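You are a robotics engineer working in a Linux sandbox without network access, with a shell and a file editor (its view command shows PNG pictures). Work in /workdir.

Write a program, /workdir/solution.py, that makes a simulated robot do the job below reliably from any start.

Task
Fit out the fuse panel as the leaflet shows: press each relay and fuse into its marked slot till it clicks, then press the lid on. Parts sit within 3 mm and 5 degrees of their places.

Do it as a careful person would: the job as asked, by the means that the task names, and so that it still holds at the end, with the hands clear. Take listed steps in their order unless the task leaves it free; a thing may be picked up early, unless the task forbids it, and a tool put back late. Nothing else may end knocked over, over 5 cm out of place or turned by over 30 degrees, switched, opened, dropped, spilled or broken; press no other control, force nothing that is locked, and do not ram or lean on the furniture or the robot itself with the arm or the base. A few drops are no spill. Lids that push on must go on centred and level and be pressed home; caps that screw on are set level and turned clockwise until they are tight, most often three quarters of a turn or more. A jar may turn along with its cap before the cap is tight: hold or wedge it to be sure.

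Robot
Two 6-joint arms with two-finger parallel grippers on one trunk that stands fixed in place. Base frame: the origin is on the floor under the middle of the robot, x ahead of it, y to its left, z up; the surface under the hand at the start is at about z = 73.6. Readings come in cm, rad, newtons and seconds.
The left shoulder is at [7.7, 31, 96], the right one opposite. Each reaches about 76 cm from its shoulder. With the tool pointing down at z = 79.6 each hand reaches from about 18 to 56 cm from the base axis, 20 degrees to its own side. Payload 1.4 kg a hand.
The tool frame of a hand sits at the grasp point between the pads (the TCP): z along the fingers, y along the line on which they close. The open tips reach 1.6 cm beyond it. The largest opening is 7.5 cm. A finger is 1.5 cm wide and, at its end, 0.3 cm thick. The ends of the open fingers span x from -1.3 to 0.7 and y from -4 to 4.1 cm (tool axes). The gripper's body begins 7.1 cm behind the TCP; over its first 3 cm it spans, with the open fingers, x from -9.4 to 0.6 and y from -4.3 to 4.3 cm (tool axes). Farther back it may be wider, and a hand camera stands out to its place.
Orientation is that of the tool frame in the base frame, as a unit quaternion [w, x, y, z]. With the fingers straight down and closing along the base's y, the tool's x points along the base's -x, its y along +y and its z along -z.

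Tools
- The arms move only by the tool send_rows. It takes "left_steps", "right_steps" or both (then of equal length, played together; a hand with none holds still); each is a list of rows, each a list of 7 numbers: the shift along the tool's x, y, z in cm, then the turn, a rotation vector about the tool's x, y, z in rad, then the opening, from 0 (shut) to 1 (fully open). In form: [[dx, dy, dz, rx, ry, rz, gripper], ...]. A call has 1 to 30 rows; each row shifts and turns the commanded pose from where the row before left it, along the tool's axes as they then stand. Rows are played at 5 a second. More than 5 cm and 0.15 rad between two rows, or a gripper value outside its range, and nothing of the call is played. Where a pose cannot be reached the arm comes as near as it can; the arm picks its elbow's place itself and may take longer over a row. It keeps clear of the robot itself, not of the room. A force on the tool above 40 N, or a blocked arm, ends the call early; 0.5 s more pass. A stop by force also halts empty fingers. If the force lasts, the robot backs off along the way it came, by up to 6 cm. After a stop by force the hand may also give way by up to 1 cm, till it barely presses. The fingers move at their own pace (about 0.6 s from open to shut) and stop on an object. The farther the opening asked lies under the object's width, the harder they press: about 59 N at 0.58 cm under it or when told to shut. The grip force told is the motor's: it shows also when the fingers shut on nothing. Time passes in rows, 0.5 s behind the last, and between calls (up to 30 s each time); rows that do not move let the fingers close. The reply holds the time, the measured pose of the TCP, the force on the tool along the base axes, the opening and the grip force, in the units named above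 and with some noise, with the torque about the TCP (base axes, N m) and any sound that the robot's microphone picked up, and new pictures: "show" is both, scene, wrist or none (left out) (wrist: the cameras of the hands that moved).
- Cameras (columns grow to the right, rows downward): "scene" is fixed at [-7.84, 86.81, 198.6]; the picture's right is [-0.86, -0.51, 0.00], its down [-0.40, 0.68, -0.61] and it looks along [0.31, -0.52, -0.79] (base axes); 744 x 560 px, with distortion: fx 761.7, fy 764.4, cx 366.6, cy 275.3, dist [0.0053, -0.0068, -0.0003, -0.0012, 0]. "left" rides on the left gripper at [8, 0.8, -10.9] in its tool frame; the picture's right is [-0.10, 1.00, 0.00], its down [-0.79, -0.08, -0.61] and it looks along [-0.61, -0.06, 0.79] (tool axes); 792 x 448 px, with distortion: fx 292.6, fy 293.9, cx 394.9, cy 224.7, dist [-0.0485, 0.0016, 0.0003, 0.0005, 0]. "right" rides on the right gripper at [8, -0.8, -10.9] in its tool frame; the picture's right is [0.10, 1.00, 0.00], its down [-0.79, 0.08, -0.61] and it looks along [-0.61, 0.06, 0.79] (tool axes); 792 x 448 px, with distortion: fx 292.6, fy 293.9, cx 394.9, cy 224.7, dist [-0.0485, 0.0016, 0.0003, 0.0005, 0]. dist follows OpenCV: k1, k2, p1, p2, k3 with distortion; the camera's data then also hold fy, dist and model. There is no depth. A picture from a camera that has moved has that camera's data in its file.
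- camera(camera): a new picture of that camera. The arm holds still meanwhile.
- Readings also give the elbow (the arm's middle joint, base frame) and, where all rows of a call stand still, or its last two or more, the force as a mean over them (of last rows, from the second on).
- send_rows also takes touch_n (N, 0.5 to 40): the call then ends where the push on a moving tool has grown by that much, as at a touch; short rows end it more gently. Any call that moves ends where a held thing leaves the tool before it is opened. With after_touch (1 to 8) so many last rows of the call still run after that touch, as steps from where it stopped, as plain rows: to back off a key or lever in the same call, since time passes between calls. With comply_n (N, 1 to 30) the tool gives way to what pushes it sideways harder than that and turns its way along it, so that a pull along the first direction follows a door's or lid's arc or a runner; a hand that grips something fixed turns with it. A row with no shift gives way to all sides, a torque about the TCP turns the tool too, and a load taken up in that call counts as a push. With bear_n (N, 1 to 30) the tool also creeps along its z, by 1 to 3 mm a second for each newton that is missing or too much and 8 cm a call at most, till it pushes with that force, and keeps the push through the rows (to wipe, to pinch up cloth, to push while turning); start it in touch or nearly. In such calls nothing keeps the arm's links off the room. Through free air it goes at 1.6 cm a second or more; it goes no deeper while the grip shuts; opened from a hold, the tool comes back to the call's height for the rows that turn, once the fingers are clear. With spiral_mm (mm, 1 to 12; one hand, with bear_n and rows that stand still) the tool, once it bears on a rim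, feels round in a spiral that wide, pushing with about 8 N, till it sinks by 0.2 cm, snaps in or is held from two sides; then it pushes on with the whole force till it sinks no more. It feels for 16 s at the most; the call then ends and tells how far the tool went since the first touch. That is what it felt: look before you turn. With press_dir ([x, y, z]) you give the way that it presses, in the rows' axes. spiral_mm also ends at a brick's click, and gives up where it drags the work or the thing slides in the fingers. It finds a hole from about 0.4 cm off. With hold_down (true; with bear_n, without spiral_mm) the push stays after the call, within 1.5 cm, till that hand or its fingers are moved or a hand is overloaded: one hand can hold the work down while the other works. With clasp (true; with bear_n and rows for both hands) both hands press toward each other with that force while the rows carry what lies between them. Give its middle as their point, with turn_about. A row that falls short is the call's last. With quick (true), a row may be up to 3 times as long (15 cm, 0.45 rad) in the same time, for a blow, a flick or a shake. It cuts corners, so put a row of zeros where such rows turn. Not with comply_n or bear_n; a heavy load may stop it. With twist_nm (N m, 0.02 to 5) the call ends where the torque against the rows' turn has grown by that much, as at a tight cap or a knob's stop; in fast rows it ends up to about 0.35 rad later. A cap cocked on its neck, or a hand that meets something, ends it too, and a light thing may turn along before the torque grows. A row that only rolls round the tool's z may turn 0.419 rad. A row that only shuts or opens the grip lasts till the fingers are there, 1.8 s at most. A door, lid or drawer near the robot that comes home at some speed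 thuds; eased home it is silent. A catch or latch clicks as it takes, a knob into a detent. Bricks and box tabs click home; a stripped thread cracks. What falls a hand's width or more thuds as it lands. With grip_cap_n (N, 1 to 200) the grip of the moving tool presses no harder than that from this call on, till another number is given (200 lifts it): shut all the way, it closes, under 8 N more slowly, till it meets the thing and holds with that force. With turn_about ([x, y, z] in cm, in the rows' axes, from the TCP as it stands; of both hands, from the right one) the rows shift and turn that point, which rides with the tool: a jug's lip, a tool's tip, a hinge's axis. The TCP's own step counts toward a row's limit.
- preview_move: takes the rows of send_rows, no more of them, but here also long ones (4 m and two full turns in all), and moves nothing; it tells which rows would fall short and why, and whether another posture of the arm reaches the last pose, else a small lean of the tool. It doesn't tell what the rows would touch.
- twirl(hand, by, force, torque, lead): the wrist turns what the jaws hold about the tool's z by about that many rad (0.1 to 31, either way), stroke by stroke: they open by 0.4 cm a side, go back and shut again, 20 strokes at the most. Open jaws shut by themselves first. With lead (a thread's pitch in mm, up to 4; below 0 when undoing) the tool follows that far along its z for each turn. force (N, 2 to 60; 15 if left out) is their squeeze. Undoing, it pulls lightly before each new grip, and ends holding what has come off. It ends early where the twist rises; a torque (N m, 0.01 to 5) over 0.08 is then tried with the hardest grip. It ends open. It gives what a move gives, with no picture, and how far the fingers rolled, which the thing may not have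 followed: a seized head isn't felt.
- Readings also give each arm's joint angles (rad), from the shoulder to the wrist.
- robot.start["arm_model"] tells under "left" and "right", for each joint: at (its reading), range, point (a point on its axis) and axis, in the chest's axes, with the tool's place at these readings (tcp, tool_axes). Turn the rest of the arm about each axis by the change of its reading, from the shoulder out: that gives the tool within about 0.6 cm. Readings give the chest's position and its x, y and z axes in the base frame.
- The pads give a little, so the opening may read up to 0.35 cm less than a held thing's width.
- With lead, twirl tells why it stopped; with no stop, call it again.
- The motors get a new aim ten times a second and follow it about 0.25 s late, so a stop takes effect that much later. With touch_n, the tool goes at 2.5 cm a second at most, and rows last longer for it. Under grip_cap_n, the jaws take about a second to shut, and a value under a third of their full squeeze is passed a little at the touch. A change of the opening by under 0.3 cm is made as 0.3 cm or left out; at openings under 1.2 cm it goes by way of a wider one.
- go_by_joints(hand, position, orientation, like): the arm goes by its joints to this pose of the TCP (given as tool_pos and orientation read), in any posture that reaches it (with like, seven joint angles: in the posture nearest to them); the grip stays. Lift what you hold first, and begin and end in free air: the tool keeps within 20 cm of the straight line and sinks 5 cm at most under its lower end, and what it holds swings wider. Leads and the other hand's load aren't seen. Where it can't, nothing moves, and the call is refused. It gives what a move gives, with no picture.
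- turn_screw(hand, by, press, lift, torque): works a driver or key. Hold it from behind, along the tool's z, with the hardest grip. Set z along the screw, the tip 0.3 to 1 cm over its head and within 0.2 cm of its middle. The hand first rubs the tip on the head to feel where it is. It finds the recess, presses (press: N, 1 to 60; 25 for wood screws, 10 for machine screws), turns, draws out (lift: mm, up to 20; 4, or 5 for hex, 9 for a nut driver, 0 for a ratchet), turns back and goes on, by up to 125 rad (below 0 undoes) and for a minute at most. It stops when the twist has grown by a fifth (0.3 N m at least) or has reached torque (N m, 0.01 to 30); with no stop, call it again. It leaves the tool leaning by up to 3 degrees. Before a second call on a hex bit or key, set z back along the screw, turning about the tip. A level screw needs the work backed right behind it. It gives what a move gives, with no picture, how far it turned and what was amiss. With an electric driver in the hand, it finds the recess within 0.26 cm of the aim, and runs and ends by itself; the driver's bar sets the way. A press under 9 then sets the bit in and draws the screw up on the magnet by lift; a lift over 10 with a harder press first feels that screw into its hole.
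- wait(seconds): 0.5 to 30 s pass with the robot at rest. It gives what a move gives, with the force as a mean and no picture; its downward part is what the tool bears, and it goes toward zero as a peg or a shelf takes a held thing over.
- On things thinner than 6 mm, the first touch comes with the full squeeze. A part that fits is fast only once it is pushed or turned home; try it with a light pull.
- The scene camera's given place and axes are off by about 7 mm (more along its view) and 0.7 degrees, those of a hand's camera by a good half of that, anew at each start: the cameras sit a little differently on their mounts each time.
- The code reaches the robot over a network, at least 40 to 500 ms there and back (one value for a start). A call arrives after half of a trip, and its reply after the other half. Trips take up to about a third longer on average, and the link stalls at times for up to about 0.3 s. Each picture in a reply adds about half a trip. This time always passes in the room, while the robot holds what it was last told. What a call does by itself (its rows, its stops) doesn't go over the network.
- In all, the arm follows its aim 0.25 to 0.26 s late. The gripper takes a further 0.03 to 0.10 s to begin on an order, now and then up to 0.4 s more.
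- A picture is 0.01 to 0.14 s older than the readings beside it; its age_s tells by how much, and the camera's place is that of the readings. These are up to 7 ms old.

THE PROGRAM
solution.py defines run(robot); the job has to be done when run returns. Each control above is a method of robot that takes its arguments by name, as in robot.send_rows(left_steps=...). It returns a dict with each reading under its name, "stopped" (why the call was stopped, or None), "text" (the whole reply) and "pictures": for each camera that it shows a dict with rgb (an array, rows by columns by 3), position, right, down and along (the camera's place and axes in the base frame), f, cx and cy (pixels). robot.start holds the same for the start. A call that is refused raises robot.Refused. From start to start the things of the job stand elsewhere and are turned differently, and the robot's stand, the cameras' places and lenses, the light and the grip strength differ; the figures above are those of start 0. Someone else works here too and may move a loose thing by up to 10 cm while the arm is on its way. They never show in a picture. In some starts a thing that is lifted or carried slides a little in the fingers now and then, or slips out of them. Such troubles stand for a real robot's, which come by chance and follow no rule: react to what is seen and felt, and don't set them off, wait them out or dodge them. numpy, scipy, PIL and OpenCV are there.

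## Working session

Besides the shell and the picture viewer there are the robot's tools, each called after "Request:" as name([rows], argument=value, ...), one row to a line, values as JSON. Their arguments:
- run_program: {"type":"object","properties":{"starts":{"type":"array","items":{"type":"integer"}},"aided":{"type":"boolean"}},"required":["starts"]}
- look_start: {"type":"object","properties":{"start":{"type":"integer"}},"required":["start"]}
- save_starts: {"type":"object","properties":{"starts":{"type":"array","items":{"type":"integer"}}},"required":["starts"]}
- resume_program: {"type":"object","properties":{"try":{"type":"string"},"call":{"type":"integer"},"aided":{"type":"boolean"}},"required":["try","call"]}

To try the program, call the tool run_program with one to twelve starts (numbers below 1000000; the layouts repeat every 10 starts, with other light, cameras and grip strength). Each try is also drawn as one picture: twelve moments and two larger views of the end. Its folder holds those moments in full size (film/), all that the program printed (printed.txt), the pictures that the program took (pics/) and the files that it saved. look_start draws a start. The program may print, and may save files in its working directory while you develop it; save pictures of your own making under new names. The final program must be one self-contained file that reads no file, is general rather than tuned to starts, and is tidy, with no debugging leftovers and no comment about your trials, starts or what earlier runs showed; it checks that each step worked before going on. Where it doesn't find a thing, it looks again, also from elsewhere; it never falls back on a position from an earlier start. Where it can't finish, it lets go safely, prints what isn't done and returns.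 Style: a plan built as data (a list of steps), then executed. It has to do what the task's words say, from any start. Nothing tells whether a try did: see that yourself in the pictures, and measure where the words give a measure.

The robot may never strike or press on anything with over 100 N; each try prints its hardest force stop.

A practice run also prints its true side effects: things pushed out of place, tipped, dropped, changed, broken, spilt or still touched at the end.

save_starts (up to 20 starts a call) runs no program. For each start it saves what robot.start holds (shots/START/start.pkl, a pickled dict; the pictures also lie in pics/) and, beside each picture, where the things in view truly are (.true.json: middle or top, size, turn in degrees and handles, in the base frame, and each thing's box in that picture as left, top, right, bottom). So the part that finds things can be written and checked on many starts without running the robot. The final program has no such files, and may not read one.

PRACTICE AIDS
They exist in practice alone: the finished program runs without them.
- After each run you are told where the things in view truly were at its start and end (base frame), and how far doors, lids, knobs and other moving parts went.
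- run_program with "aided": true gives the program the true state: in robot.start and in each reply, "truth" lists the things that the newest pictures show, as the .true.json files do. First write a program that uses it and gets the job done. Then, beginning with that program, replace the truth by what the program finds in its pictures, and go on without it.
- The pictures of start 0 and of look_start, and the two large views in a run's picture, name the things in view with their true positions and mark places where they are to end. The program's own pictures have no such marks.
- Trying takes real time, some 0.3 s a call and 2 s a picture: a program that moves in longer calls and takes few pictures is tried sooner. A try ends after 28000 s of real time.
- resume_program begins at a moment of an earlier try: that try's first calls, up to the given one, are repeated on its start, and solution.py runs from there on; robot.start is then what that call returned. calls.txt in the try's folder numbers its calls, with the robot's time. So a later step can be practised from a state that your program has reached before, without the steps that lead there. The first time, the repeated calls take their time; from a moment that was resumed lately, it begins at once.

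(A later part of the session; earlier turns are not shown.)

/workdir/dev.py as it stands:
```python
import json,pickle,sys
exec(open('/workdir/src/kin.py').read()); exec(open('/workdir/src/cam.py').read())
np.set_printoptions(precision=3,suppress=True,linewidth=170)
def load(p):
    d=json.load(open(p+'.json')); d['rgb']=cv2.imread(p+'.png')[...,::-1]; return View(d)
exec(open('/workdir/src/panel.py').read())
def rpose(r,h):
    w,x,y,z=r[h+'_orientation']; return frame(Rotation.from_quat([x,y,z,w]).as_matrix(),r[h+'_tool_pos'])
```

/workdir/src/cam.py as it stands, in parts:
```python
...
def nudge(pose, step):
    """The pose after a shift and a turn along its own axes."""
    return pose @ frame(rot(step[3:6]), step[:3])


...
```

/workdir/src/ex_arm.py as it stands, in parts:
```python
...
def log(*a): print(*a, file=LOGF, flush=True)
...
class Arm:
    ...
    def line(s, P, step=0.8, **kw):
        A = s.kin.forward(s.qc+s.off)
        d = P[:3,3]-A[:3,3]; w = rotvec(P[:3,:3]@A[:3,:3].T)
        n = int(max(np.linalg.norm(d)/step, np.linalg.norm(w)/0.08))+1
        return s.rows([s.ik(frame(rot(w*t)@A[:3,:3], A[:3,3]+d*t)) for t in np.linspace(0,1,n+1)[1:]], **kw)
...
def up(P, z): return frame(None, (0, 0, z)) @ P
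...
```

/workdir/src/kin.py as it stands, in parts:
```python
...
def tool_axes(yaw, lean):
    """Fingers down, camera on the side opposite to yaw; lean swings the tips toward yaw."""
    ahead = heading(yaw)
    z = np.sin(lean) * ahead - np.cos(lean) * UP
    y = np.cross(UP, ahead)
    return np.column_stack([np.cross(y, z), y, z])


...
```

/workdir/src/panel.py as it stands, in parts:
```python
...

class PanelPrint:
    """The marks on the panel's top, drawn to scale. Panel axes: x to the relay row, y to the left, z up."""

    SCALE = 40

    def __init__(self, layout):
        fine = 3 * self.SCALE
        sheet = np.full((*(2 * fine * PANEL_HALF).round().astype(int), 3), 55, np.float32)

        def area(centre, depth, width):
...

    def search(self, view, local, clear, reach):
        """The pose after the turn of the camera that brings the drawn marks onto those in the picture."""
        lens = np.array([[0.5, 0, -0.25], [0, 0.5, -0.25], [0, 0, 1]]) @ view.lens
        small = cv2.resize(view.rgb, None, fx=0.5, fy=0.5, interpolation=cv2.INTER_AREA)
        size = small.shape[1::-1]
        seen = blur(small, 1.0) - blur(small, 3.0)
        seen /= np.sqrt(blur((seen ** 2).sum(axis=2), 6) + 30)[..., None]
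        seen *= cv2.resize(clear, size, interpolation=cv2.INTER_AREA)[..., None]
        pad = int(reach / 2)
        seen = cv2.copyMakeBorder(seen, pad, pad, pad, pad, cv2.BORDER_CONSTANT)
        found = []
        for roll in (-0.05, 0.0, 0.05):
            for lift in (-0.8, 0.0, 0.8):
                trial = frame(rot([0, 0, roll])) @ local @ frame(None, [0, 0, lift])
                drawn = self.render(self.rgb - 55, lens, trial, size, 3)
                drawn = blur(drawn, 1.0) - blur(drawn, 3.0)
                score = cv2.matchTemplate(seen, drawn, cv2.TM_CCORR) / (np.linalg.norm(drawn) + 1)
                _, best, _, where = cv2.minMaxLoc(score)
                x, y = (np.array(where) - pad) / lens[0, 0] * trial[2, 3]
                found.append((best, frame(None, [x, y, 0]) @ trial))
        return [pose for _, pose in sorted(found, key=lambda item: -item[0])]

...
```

View /workdir/v/m.png

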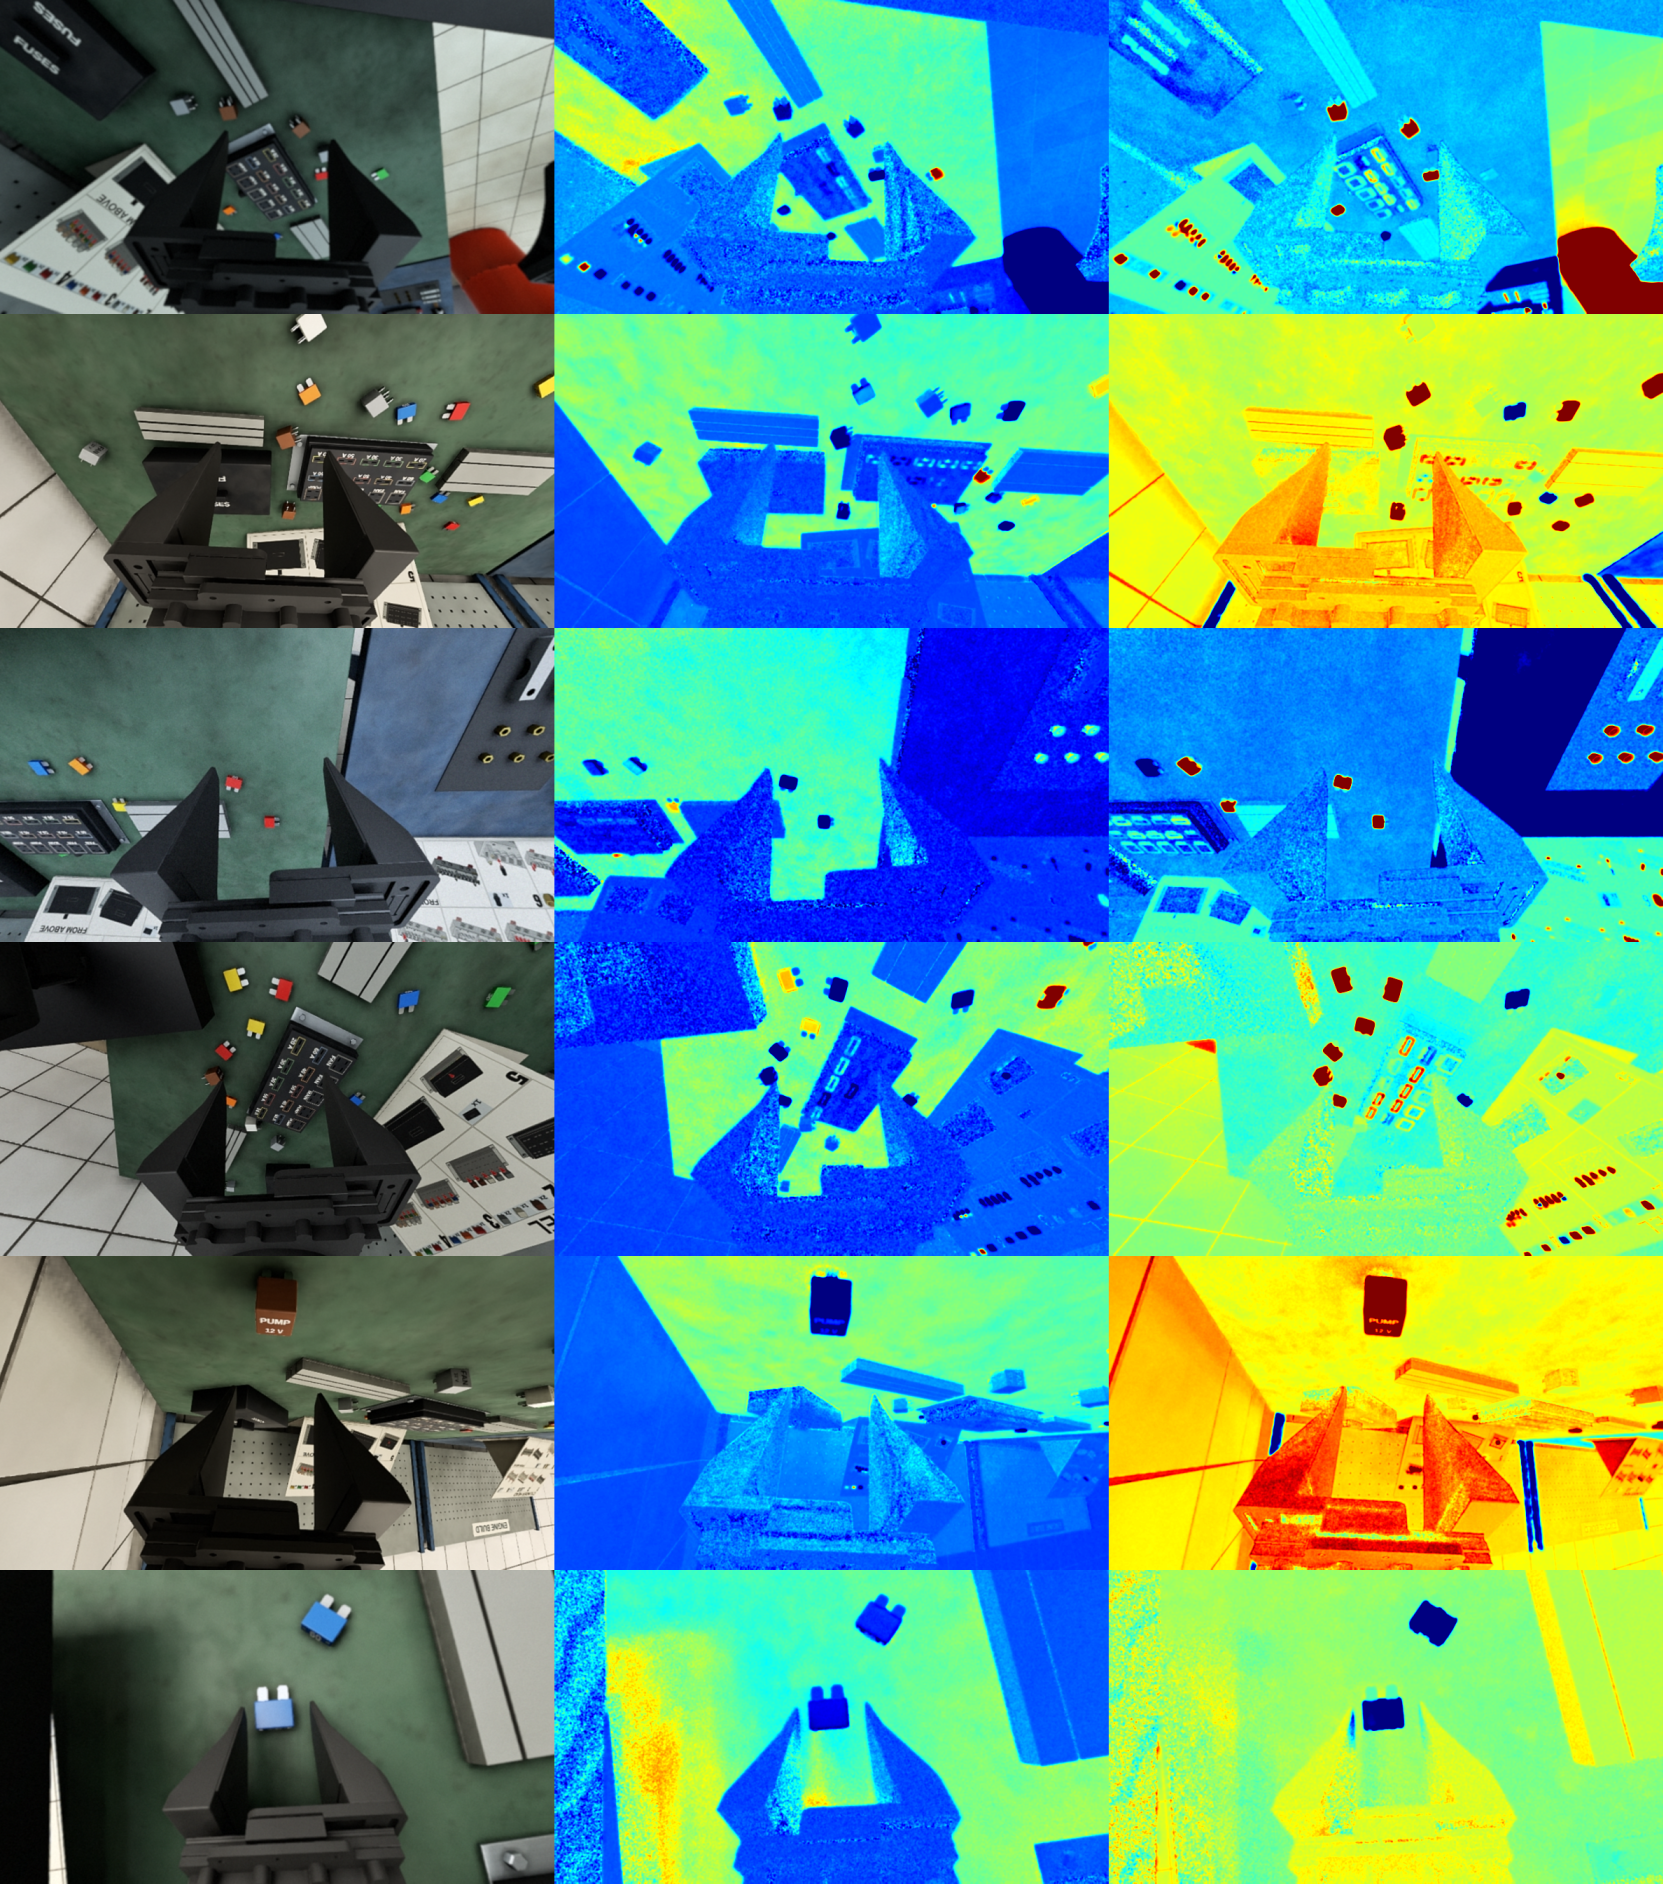

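```bash
cd /workdir && mkdir -p old && mv src/* t?.py dev.py old/ && cat > src/10_geometry.py <<'E'
"""Fits out the fuse panel: the relays, the two rows of fuses, then the lid.

Lengths are in cm, angles in rad, forces in N. A pose is a 4 x 4 matrix in the base frame.
"""
from dataclasses import dataclass
from itertools import product

import cv2
import numpy as np
from scipy.optimize import least_squares
from scipy.spatial.transform import Rotation

# ---------------------------------------------------------------- geometry

UP = np.array([0.0, 0.0, 1.0])
CORNERS = np.array(list(product((-1.0, 1.0), repeat=3)))


class Setback(Exception):
    """A step did not work out; looking again and planning anew may help."""


def length(vectors):
    return np.linalg.norm(vectors, axis=-1)


def unit(vectors):
    return vectors / np.maximum(length(vectors), 1e-12)[..., None]


def rot(vectors):
    vectors = np.array(vectors, float)
    return Rotation.from_rotvec(vectors.reshape(-1, 3)).as_matrix().reshape(*vectors.shape, 3)


def rotvec(pose):
    return Rotation.from_matrix(pose[..., :3, :3]).as_rotvec()


def frame(axes=np.eye(3), origin=(0, 0, 0)):
    pose = np.zeros((*np.broadcast_shapes(np.shape(axes)[:-2], np.shape(origin)[:-1]), 4, 4))
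    pose[..., :3, :3], pose[..., :3, 3], pose[..., 3, 3] = axes, origin, 1
    return pose


def inverse(pose):
    back = np.swapaxes(pose[..., :3, :3], -1, -2)
    return frame(back, -(back @ pose[..., :3, 3:])[..., 0])


def apply(pose, points):
    points = np.asarray(points, float)
    origin = pose[..., :3, 3] if points.ndim == 1 else pose[..., None, :3, 3]
    return points @ np.swapaxes(pose[..., :3, :3], -1, -2) + origin


def shifted(pose, shift):
    return frame(pose[..., :3, :3], pose[..., :3, 3] + shift)


def raised(pose, height):
    return shifted(pose, np.multiply.outer(height, UP))


def nudge(pose, step):
    """The pose after a shift and a turn along its own axes."""
    return pose @ frame(rot(step[..., 3:]), step[..., :3])


def difference(pose, other):
    """The step that nudges the pose onto the other."""
    between = inverse(pose) @ other
    return np.concatenate([between[..., :3, 3], rotvec(between)], axis=-1)


def heading(angle):
    return np.stack([np.cos(angle), np.sin(angle), np.zeros_like(angle)], axis=-1)


def level_pose(yaw, origin=(0, 0, 0)):
    return frame(rot(np.multiply.outer(yaw, UP)), origin)


def tool_axes(yaw, lean):
    """Fingers down, camera on the side opposite to yaw; lean swings the tips toward yaw."""
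    ahead, lean = heading(yaw), np.asarray(lean)[..., None]
    z = np.sin(lean) * ahead - np.cos(lean) * UP
    y = np.broadcast_to(np.cross(UP, ahead), z.shape)
    return np.stack([np.cross(y, z), y, z], axis=-1)


def grid(*axes):
    return np.stack(np.meshgrid(*axes, indexing="ij"), axis=-1).reshape(-1, len(axes)).astype(float)


def blur(image, sigma):
    return cv2.GaussianBlur(np.asarray(image, np.float32), (0, 0), sigma)


def fill_hull(image, pixels, value):
    hull = cv2.convexHull(np.round(np.clip(pixels, -5000, 5000) * 16).astype(np.int32).reshape(-1, 2))
    cv2.fillConvexPoly(image, hull, value, shift=4)
    return image


def sample(image, pixels):
    flat = np.asarray(pixels, np.float32).reshape(-1, pixels.shape[-2], 2)
    values = cv2.remap(image, flat, None, cv2.INTER_LINEAR)
    return values.reshape(*pixels.shape[:-1], *image.shape[2:])
E
cat > src/20_things.py <<'E'
# ---------------------------------------------------------------- the things of the job


class Shape:
    """A thing made of boxes (centre, half size). The first is its body; z is up once it is fitted."""

    def __init__(self, *boxes):
        self.boxes = np.array(boxes, float)
        self.half = self.boxes[0, 1]
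        self.corners = self.boxes[:, :1] + CORNERS * self.boxes[:, 1:]
        self.points = np.vstack([centre + grid(*(np.linspace(-h, h, 2 + int(h / 1.5)) for h in half))
                                 for centre, half in self.boxes])


@dataclass(eq=False)
class Thing:
    kind: str
    shape: Shape
    pose: np.ndarray
    fitted: bool = False

    @property
    def place(self):
        return self.pose[:3, 3]


PITCH = 4.4
PANEL_HALF = np.array([6.6, 11.0])
PANEL_HEIGHT = 4.0
SEAT_DEPTH = 1.2
PANEL = Shape(((0, 0, -2), (6.6, 11, 2)), ((0, 0, -3.5), (6.6, 13.2, 0.5)), ((7.6, 0, -2.3), (1, 1.3, 1.3)))
FUSE = Shape(((0, 0, 0), (0.45, 1.45, 1.05)), *(((0, y, -1.65), (0.04, 0.4, 0.6)) for y in (-0.8, 0.8)))
RELAY = Shape(((0, 0, 0), (1.4, 1.4, 1.3)),
              *(((x, y, -1.9), (0.04, 0.32, 0.6)) for x in (-0.8, 0.8) for y in (-0.8, 0.8)))
LID = Shape(((0, 0, 0), (7, 11.4, 2.5)), ((0, 0, 3.5), (0.6, 3, 1)))
STANDS = Shape(((0, 0, 0), (5, 10.5, 0.9))), Shape(((0, 0, 0), (2.6, 10, 0.9)))
COLOURS = {
    "FAN": (150, 150, 150), "MAIN": (225, 225, 220), "PUMP": (150, 90, 55),
    "20 A": (235, 215, 50), "30 A": (65, 185, 75), "40 A": (240, 140, 45),
    "50 A": (205, 50, 40), "60 A": (50, 110, 205),
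}
LEAFLET = [["FAN", "FAN", "MAIN", "PUMP", "PUMP"],
           ["60 A", "40 A", "50 A", "40 A", "60 A"],
           ["20 A", "30 A", "30 A", "50 A", "20 A"]]


def slot_centre(row, column):
    """Panel axes: x to the relay row, y to the left, z up from its top."""
    return np.array([(1 - row) * PITCH, (2 - column) * PITCH, 0.0])
E
cat > src/30_arm.py <<'E'
# ---------------------------------------------------------------- the arms

FULL_OPENING = 7.5
JOINT_GAINS = np.array([80.0, 80, 80, 10, 10, 10])
JOINT_SLACK = np.array([3, 8, 6, 6, 4, 6]) * 1e-3
ERROR_SPREAD = np.repeat([0.03, 0.4, 0.008, 0.004, 0.008], [6, 3, 3, 6, 6])


class Kinematics:
    """Joints: swing, shoulder, elbow, pitch, bend, roll."""

    def __init__(self, model, chest):
        self.used = [i for i, axis in enumerate(model["axis"]) if length(axis) > 0.5]
        points = apply(chest, np.array(model["point"])[self.used])
        axes = unit(np.array(model["axis"])[self.used] @ chest[:3, :3].T)
        self.home = chest @ frame(rot(rotvec(np.transpose(model["tool_axes"]))), model["tcp"])
        self.base = np.append(points[0, :2], points[1, 2])
        wrist = points[5] + axes[5] * ((points[4] - points[5]) @ axes[5])
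        self.links = length(np.diff([self.base, *points[1:4], wrist], axis=0))
        self.wrist = apply(inverse(self.home), wrist)
        self.rest = self.solve(self.home)[0]
        self.signs = np.sign((self.chain(self.rest)[2] * axes).sum(axis=1))
        self.at = np.array(model["at"])
        self.low, self.high = np.sort([self.from_readings(end) for end in np.transpose(model["range"])], axis=0)

    def from_readings(self, readings):
        return self.rest + (readings - self.at)[self.used] * self.signs

    def solve(self, pose):
        """The joints for a tool pose, and by how much the pose lies within the arm's length."""
        offset, upper, fore, neck = self.links
        wrist = apply(pose, self.wrist) - self.base
        swing = np.arctan2(wrist[..., 1], wrist[..., 0])
        c, s = np.cos(swing)[..., None], np.sin(swing)[..., None]
        out, side = c * pose[..., 0, :3] + s * pose[..., 1, :3], c * pose[..., 1, :3] - s * pose[..., 0, :3]
        pitch = np.arctan2(out[..., 2], pose[..., 2, 2]) % (2 * np.pi)
        ahead = length(wrist[..., :2]) - offset - neck * np.sin(pitch)
        above = wrist[..., 2] - neck * np.cos(pitch)
        span = np.hypot(ahead, above)
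        elbow = np.arccos(np.clip((span ** 2 - upper ** 2 - fore ** 2) / (2 * upper * fore), -1, 1))
        shoulder = np.arctan2(ahead, above) - np.arctan2(fore * np.sin(elbow), upper + fore * np.cos(elbow))
        bend, roll = np.arcsin(np.clip(side[..., 2], -1, 1)), np.arctan2(side[..., 0], side[..., 1])
        return np.stack([swing, shoulder, elbow, pitch - shoulder - elbow, bend, roll], -1), upper + fore - span

    def chain(self, joints):
        """The tool pose, and a point on each joint's axis with that axis."""
        out = heading(joints[..., 0])
        side = np.cross(UP, out)
        points = [self.base + 0 * out, self.base + self.links[0] * out]
        for link in (1, 2, 3):
            pitch = joints[..., 1:link + 1].sum(axis=-1, keepdims=True)
            along = np.sin(pitch) * out + np.cos(pitch) * UP
            points.append(points[-1] + self.links[link] * along)
        bend, roll = joints[..., 4:5], joints[..., 5:6]
        x = np.cross(side, along)
        y, z = np.cos(bend) * side - np.sin(bend) * along, np.cos(bend) * along + np.sin(bend) * side
        axes = np.stack([np.cos(roll) * x + np.sin(roll) * y, np.cos(roll) * y - np.sin(roll) * x, z], -1)
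        return (frame(axes, points[-1] - axes @ self.wrist), np.stack(points + points[-1:], -2),
                np.stack([UP + 0 * out, side, side, side, -x, z], -2))

    def forward(self, joints):
        return self.chain(joints)[0]

    def margin(self, joints, spare):
        """How far the joints are from their ends and the arm from being stretched."""
        return np.minimum(np.minimum(joints - self.low, self.high - joints).min(axis=-1), spare / 12)

    def jacobian(self, joints, point=(0, 0, 0)):
        tool, points, axes = self.chain(joints)
        return np.cross(axes, apply(tool, point) - points).T

    def gravity(self, joints):
        """The rough torque of the arm's weight about each joint."""
        tool, points, axes = self.chain(joints)
        middles = (points[..., 1:, :] + points[..., :-1, :]) / 2
        centres = np.concatenate([middles, apply(tool, [[-4, 0, -9]])], axis=-2)
        weights = np.triu(np.ones(6)) * [0, 0.118, 0.098, 0.044, 0.039, 0.059]
        levers = weights @ centres - weights.sum(axis=1)[:, None] * points
        return (np.cross(UP, levers) * axes).sum(axis=-1)


def finger_outline(opening, side):
    inner = np.array([[0.7, 0, 1.6], [-0.8, 0, 1.6], [0.6, 0, -6.5], [-9.4, 0, -5.3]])
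    outer = inner + np.outer([0.3, 0.3, 2.6, 0.6], [0, 1, 0])
    return (np.vstack([inner, outer]) + [0, opening / 2, 0]) * [1, side, 1]


def hand_balls(opening):
    """Balls (x, y, z, radius) that fill the hand; those far from the tips include some room to spare."""
    finger = np.array([[0.45, 0.1, 1.35, 0.2], [-0.55, 0.1, 1.35, 0.2], [0.4, 0.25, 0, 0.3], [-2, 0.2, 0, 0.25],
                       [0.2, 0.5, -1.8, 0.55], [-2, 0.5, -1.8, 0.5], [-4.3, 0.3, -1.8, 0.3],
                       [-0.1, 1, -4, 1], [-3.4, 0.7, -4, 0.8], [-6.7, 0.3, -3.7, 0.3],
                       [-0.4, 1.6, -6.4, 1.6], [-9, 0.3, -5.6, 0.3]])
    finger[:, 1] += opening / 2
    body = [[x, y, -8.5, 1.9] for x in (-7.6, -4.4, -1.2) for y in (-3, 0, 3)]
    return np.vstack([finger, finger * [1, -1, 1, 1], body,
                      [[-4.4, 0, -12.5, 3.6], [4, 0, -11.5, 1.5], [8.6, 0, -11.7, 2.3]]])


class Arm:
    """Moves one arm by its joints, and knows how its readings differ from the truth."""

    def __init__(self, robot, name):
        start = robot.start
        self.robot, self.name = robot, name
        self.kin = Kinematics(start["arm_model"][name], frame(np.transpose(start["chest axes"]), start["chest position"]))
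        self.nominal_mount = inverse(self.kin.home) @ camera_pose(start["pictures"][name])
        self.errors = np.zeros(len(ERROR_SPREAD))
        self.joints = self.command = self.kin.rest
        self.trail = np.zeros(6)
        self.take(start)
        self.opening = min(self.width, FULL_OPENING)
        self.load, self.hold = None, None

    def take(self, reply):
        joints = self.kin.from_readings(reply[f"{self.name}_joint angles"])
        miss = reply[f"{self.name}_tool_pos"] - self.kin.forward(joints)[:3, 3]
        joints = joints + np.linalg.pinv(self.kin.jacobian(joints)) @ miss
        self.trail = np.clip(self.trail + (joints - self.joints) / 0.0015, -1, 1)
        self.joints, self.reply = joints, reply
        self.width = reply[f"{self.name}_width"]

    def misreading(self, joints, trail, errors):
        """What offsets, flex and play add to the joints' readings."""
        weight = self.kin.gravity(joints)
        pulled = np.tanh(weight / 0.1)
        return errors[:6] + errors[12:18] * weight + errors[18:] * (pulled - (1 - np.abs(pulled)) * trail)

    def mount(self, errors=None):
        return nudge(self.nominal_mount, (self.errors if errors is None else errors)[6:12])

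    def camera(self, joints, trail, errors):
        return self.kin.forward(joints + self.misreading(joints, trail, errors)) @ self.mount(errors)

    @property
    def posture(self):
        return self.joints + self.misreading(self.joints, self.trail, self.errors)

    @property
    def pose(self):
        return self.kin.forward(self.posture)

    def reading_at(self, posture):
        joints = posture - self.errors[:6]
        return posture - self.misreading(joints, self.trail, self.errors)

    def balls(self, postures, opening):
        """The centres and radii of balls that fill the hand and the arm."""
        tool, points, axes = self.kin.chain(postures)
        hand = hand_balls(opening)
        shares = np.array([[0.5, 0.5, 0, 0], [0.25, 0.75, 0, 0], [0, 1, 0, 0], [0, 0.7, 0.3, 0],
                           [0, 0.35, 0.65, 0], [0, 0, 1, 0], [0, 0, 0, 1]])
        motor = points[..., 4:5, :] + 5.5 * axes[..., 4:5, :]
        centres = np.concatenate([apply(tool, hand[:, :3]), motor, shares @ points[..., 1:5, :]], axis=-2)
        return centres, np.append(hand[:, 3], [3.8, 4, 4, 5, 5, 4.5, 4.5, 4])

    def play(self, commands, **options):
        """Sends joint commands as rows; gives what was heard."""
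        heard = ""
        for first in range(0, len(commands), 30):
            batch = commands[first:first + 30]
            poses = self.kin.forward(np.array([self.command, *batch]))
            rows = [[*step.round(6).tolist(), self.opening / FULL_OPENING] for step in difference(poses[:-1], poses[1:])]
            last = first + 30 >= len(commands)
            self.take(self.robot.send_rows(**{f"{self.name}_steps": rows}, **(options if last else {})))
            self.command = batch[-1]
            text = self.reply["text"]
            if self.reply["stopped"] or "out of reach" in text:
                self.command = self.joints
                raise Setback(f"the {self.name} arm stopped: {self.reply['stopped'] or 'out of reach'}")
            heard += "".join(line for line in text.splitlines() if line.startswith("heard"))
        return heard

    def follow(self, commands, speed=1.0, still=0, **options):
        """Runs through the commands, easing in and out."""
        corners = np.array([self.command, *commands])
        way = np.vstack([np.linspace(a, b, 8, endpoint=False) for a, b in zip(corners, corners[1:])] + [corners[-1]])
        poses = self.kin.forward(way)
        steps = difference(poses[:-1], poses[1:])
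        rows = np.max([length(steps[:, :3]) / 3.8, length(steps[:, 3:]) / 0.135,
                       np.abs(np.diff(way, axis=0)).max(axis=1) / 0.16], axis=0) / speed
        done = np.append(0, np.cumsum(rows + 1e-9))
        count = int(np.ceil(done[-1] + min(2.6, 3.2 * np.sqrt(done[-1]))))
        pace = np.minimum(np.minimum(np.arange(count) + 1, np.arange(count)[::-1] + 0.3), 3)
        marks = np.cumsum(pace) / pace.sum() * done[-1]
        timed = np.transpose([np.interp(marks, done, joint) for joint in way.T])
        return self.play([*timed, *[corners[-1]] * still], **options)

    def aim(self, pose):
        return self.reading_at(self.kin.solve(pose)[0])

    def slide(self, pose, speed=0.5, **options):
        """Goes straight to a near pose, leading each joint by its slack."""
        here = self.pose
        commands = self.aim(nudge(here, np.outer(np.linspace(0.25, 1, 4), difference(here, pose))))
        commands = np.clip(commands, self.kin.low + 0.02, self.kin.high - 0.02)
        way = np.clip((commands[-1] - self.joints) / 0.002, -1, 1)
        resting = np.clip(self.command - self.joints, -0.6 * JOINT_SLACK, 0.6 * JOINT_SLACK)
        return self.follow(commands + JOINT_SLACK * way + (1 - np.abs(way)) * resting, speed, **options)

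    def set_opening(self, opening, **options):
        self.opening = float(min(opening, FULL_OPENING))
        return self.play([self.command], **options)

    def look(self):
        if self.name not in self.reply["pictures"]:
            self.play([self.command], show="wrist")
        return HandView(self.reply["pictures"][self.name], self)
E
cat > src/40_views.py <<'E'
# ---------------------------------------------------------------- pictures


def camera_pose(picture):
    axes = np.column_stack([picture["right"], picture["down"], picture["along"]])
    return frame(rot(rotvec(axes)), picture["position"])


def hues(rgb):
    """How green and how warm colours are, whatever their brightness."""
    red, green, blue = np.moveaxis(np.asarray(rgb, np.float32), -1, 0)
    bright = np.maximum(np.maximum(red, green), blue) + 8
    return (green - (red + blue) / 2) / bright, (red - blue) / bright


class View:
    """One picture, freed of its lens distortion and colour cast, with the pose of its camera."""

    def __init__(self, picture):
        raw = np.asarray(picture["rgb"], np.float32)
        self.size = raw.shape[1::-1]
        self.lens = np.array([[picture["f"], 0, picture["cx"]],
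                              [0, picture.get("fy", picture["f"]), picture["cy"]], [0, 0, 1]], float)
        distortion = np.array(picture.get("dist", np.zeros(5)), float)
        maps = cv2.initUndistortRectifyMap(self.lens, distortion, None, self.lens, self.size, cv2.CV_32FC1)
        self.rgb = self.balanced(cv2.remap(raw, *maps, cv2.INTER_CUBIC, borderMode=cv2.BORDER_REPLICATE).clip(0, 255))
        self.grey = self.rgb.mean(axis=2)
        self.clear = cv2.remap(np.ones_like(self.grey), *maps, cv2.INTER_NEAREST)
        green, warm = hues(blur(self.rgb, 0.8))
        self.bench = np.clip(np.minimum(np.minimum(green - 0.06, 0.44 - green), 0.26 - np.abs(warm)) / 0.05, 0, 1)
        self.pose = camera_pose(picture)

    @staticmethod
    def balanced(rgb):
        """The bench is neither warm nor cool, and grey things are not green."""
        small = cv2.resize(rgb, None, fx=0.25, fy=0.25, interpolation=cv2.INTER_AREA)
        green, warm = hues(small)
        bench = (green > 0.11) & (np.abs(warm) < 0.3)
        cast = np.median(np.log((small[bench, 0] + 1) / (small[bench, 2] + 1))) if bench.sum() > 100 else 0
        gains = np.exp([-cast / 2, 0, cast / 2])
        green, warm = hues(small * gains)
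        grey = (np.abs(green) < 0.08) & (np.abs(warm) < 0.15) & (small[..., 1] > 25)
        gains[1] -= np.percentile(green[grey], 40) if grey.sum() > 100 else 0
        return rgb * gains.astype(np.float32)

    def pixels(self, local):
        point = np.asarray(local) @ self.lens.T
        return point[..., :2] / np.maximum(point[..., 2:], 0.5)

    def project(self, points):
        return self.pixels(apply(inverse(self.pose), points))

    def from_above(self, image, to_world, size):
        """The image as it falls on a plane; to_world takes the plane's pixels to points."""
        warp = self.lens @ inverse(self.pose)[:3] @ to_world
        flat = cv2.warpPerspective(image, warp, size, flags=cv2.INTER_LINEAR | cv2.WARP_INVERSE_MAP)
        flat[np.add.outer(warp[2, 1] * np.arange(size[1]), warp[2, 0] * np.arange(size[0])) + warp[2, 2] < 1] = 0
        return flat


class HandView(View):
    """A picture of a hand's camera, with the gripper masked out."""

    def __init__(self, picture, arm):
        super().__init__(picture)
        self.arm, self.trail = arm, arm.trail
        self.joints = arm.kin.solve(self.pose @ inverse(arm.nominal_mount))[0]
        self.width, self.whole = arm.width, self.clear
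        self.sighting = None
        self.correct()

    def correct(self):
        """Takes over what is known by now of the arm's errors."""
        self.pose = self.arm.camera(self.joints, self.trail, self.arm.errors)
        self.tool = self.pose @ inverse(self.arm.mount())
        rail = max(4.6, self.width / 2 + 2.6)
        body = np.vstack([grid([-9.4, 0.6], [-5, 5], [-10, -7]), grid([0.6], [-rail, rail], [-6.3, -7.3])])
        self.clear = self.whole.copy()
        for piece in finger_outline(self.width, -1), finger_outline(self.width, 1), body:
            fill_hull(self.clear, self.project(apply(self.tool, (piece[:, None] + 0.12 * CORNERS).reshape(-1, 3))), 0)
E
python3 - <<'E'
s=open('/workdir/old/panel.py').read()
s=s[s.index('class PanelPrint'):]
s='''# ---------------------------------------------------------------- the panel's print

LABEL_SIZE = {"FAN": (2.1, 0.78), "MAIN": (2.45, 0.7), "PUMP": (2.5, 0.62)}
FUSE_LABEL_SIZE = (2.14, 0.78)


'''+s.replace('KINDS','COLOURS').replace(' Panel axes: x to the relay row, y to the left, z up.','').replace('frame(None, ','frame(origin=')
s=s.replace('''    def search(''','''    def find(self, view, height):
        """The level poses at which the marks match the picture best, with their scores."""
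        step, size = 0.4, (350, 500)
        to_world = np.array([[step, 0, -20], [0, step, -100], [0, 0, height], [0, 0, 1]])
        seen = view.from_above(blur(view.grey, 0.8), to_world, size)
        seen = blur(seen, 1) - blur(seen, 3)
        seen *= cv2.erode(view.from_above(view.clear, to_world, size), np.ones((5, 5))) / np.sqrt(blur(seen ** 2, 6) + 12)
        small, found = blur(self.grey, self.SCALE * step / 2), []
        for yaw in np.radians(np.arange(-90, 91, 5)):
            warp = np.array([[1 / step, 0, 35], [0, 1 / step, 35], [0, 0, 1]]) @ rot(yaw * UP) @ self.to_panel
            drawn = cv2.warpAffine(small, warp[:2], (71, 71))
            drawn = blur(drawn, 1) - blur(drawn, 3)
            _, best, _, (x, y) = cv2.minMaxLoc(cv2.filter2D(seen, -1, drawn / np.linalg.norm(drawn)))
            found.append((best, level_pose(yaw, to_world[:3] @ [x, y, 1])))
        return sorted(found, key=lambda item: -item[0])[:2]

    def search(''')
open('/workdir/src/50_panel.py','w').write(s)
E
cat > src/60_bench.py <<'E'
# ---------------------------------------------------------------- the bench

CELL = 0.25
MAP_ORIGIN = np.array([-30.0, -105.0])
MAP_SIZE = (580, 840)
TALL, WALL = 32.0, 200.0
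PLATE_CENTRE, PLATE_HALF = np.array([0, 0, -12.2]), np.array([17.7, 45.7, 2.4])


def disc(radius):
    return cv2.getStructuringElement(cv2.MORPH_ELLIPSE, (2 * round(radius / CELL) + 1,) * 2)


def opened(mask, radius):
    return cv2.morphologyEx(mask.astype(np.uint8), cv2.MORPH_OPEN, disc(radius)) > 0


def distance_to(mask):
    return np.minimum(cv2.distanceTransform((~mask).astype(np.uint8), cv2.DIST_L2, 5) * CELL, 99)


def cells(points):
    return (np.asarray(points)[..., :2] - MAP_ORIGIN) / CELL


def look_up(chart, points):
    index = np.clip(cells(points) + 0.5, 0, np.array(MAP_SIZE) - 1).astype(np.int32)
    return chart[index[..., 1], index[..., 0]]


def blank_map():
    return np.zeros(MAP_SIZE[::-1], np.float32)


class Bench:
    """What is known of the bench top: its level, where it is bare, and the things on it."""

    def __init__(self, level, chest, hands):
        self.level, self.chest, self.things = level, chest, []
        self.robot_outline = np.vstack([apply(chest, CORNERS * (PLATE_HALF + 6)), *hands])
        self.top = self.bare = blank_map() > 0
        self.fixed = blank_map()

    def from_above(self, view, image, height=0.0):
        to_world = np.array([[CELL, 0, MAP_ORIGIN[0]], [0, CELL, MAP_ORIGIN[1]], [0, 0, self.level + height], [0, 0, 1]])
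        return view.from_above(image, to_world, MAP_SIZE)

    def sharpness(self, view, height=0.0):
        """How many of the view's pixels fall on each square cm."""
        x, y = (MAP_ORIGIN[i] + CELL * np.arange(MAP_SIZE[i], dtype=np.float32) - view.pose[i, 3] for i in (0, 1))
        above = view.pose[2, 3] - self.level - height
        density = view.lens[0, 0] ** 2 * above / (np.add.outer(y ** 2, x ** 2) + above ** 2) ** 1.5
        return np.clip(density, 0, 150).astype(np.float32) * self.from_above(view, cv2.erode(view.clear, np.ones((9, 9))), height)

    def chart(self, views):
        """Marks as bare what any view shows as bench, and as tall what no known thing explains."""
        votes = sum(self.from_above(view, cv2.erode(view.bench, np.ones((2, 2)))) * self.sharpness(view) for view in views)
        count, labels, stats, _ = cv2.connectedComponentsWithStats(opened(votes > 4, 1).astype(np.uint8))
        if count < 2:
            raise Setback("the bench is not in sight")
        areas = stats[1:, cv2.CC_STAT_AREA]
        outline = np.argwhere(np.isin(labels, 1 + np.flatnonzero(areas > 0.15 * areas.max())))[:, ::-1]
        self.top = fill_hull(blank_map(), outline, 1) > 0
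        self.bare = self.top & (votes > 4)
        room = fill_hull(blank_map(), np.vstack([outline, cells(self.robot_outline)]), 1) > 0
        near_robot = distance_to(fill_hull(blank_map(), cells(apply(self.chest, CORNERS * PLATE_HALF)), 1) > 0) < 6
        unknown = self.top & ~self.bare & ~near_robot & (distance_to(self.heights(self.things) > 0) > 1.5)
        self.fixed = np.where(room, np.where(opened(unknown, 2.5), TALL, 0), WALL).astype(np.float32)

    def heights(self, things):
        boxes = [box for thing in things for box in apply(thing.pose, thing.shape.corners)]
        chart = blank_map()
        for box in sorted(boxes, key=lambda box: box[:, 2].max()):
            fill_hull(chart, cells(box), box[:, 2].max() - self.level)
        return chart

    def without(self, *things):
        return Obstacles(self, np.maximum(self.fixed, self.heights([t for t in self.things if t not in things])))


class Obstacles:
    """Tells how far points are from the things on the bench and from the robot's trunk."""

    STEPS = np.array([1.05, 1.9, 2.9, 4.1, 5.1, 7.1, 10, TALL, WALL], np.float32)

    def __init__(self, bench, heights):
        self.bench = bench
        self.flat = np.stack([distance_to(heights > low) for low in (0, *self.STEPS[:-1])], axis=-1)

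    def distance(self, points):
        flat = look_up(self.flat, points)
        above = (points[..., 2:] - self.bench.level).astype(np.float32) - self.STEPS
        return np.where(flat > 0, np.hypot(flat, np.maximum(above, 0)), np.maximum(above, -2)).min(axis=-1)

    def trunk_distance(self, points):
        local = apply(inverse(self.bench.chest), points)
        beyond = np.abs(local - PLATE_CENTRE) - PLATE_HALF
        plate = length(np.maximum(beyond, 0)) + np.minimum(beyond.max(axis=-1), 0)
        x, y, z = np.moveaxis(local, -1, 0)
        shoulders = np.sqrt((x - 6) ** 2 + (np.abs(y) - 30) ** 2 + (z - np.clip(z, -8, 1)) ** 2) - 7.4
        return np.minimum(np.minimum(plate, shoulders), np.hypot(x + 2, y) - 6)

    def clearance(self, arm, postures, opening, other=None):
        """The least room between the arm and anything but the bench top."""
        centres, radii = arm.balls(postures, opening)
        room = (self.distance(centres) - radii).min(axis=-1)
        trunk = self.trunk_distance(centres) - np.clip(radii + 0.4, 2, 3.9)
        trunk[..., -7:-4] = 9
        room = np.minimum(room, trunk.min(axis=-1))
        if other is not None:
            big = radii > 1.55
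            for centre, radius in zip(*other):
                room = np.minimum(room, (length(centres[..., big, :] - centre) - radii[big]).min(axis=-1) - radius)
        return room
E
```

```text
(no output)
```

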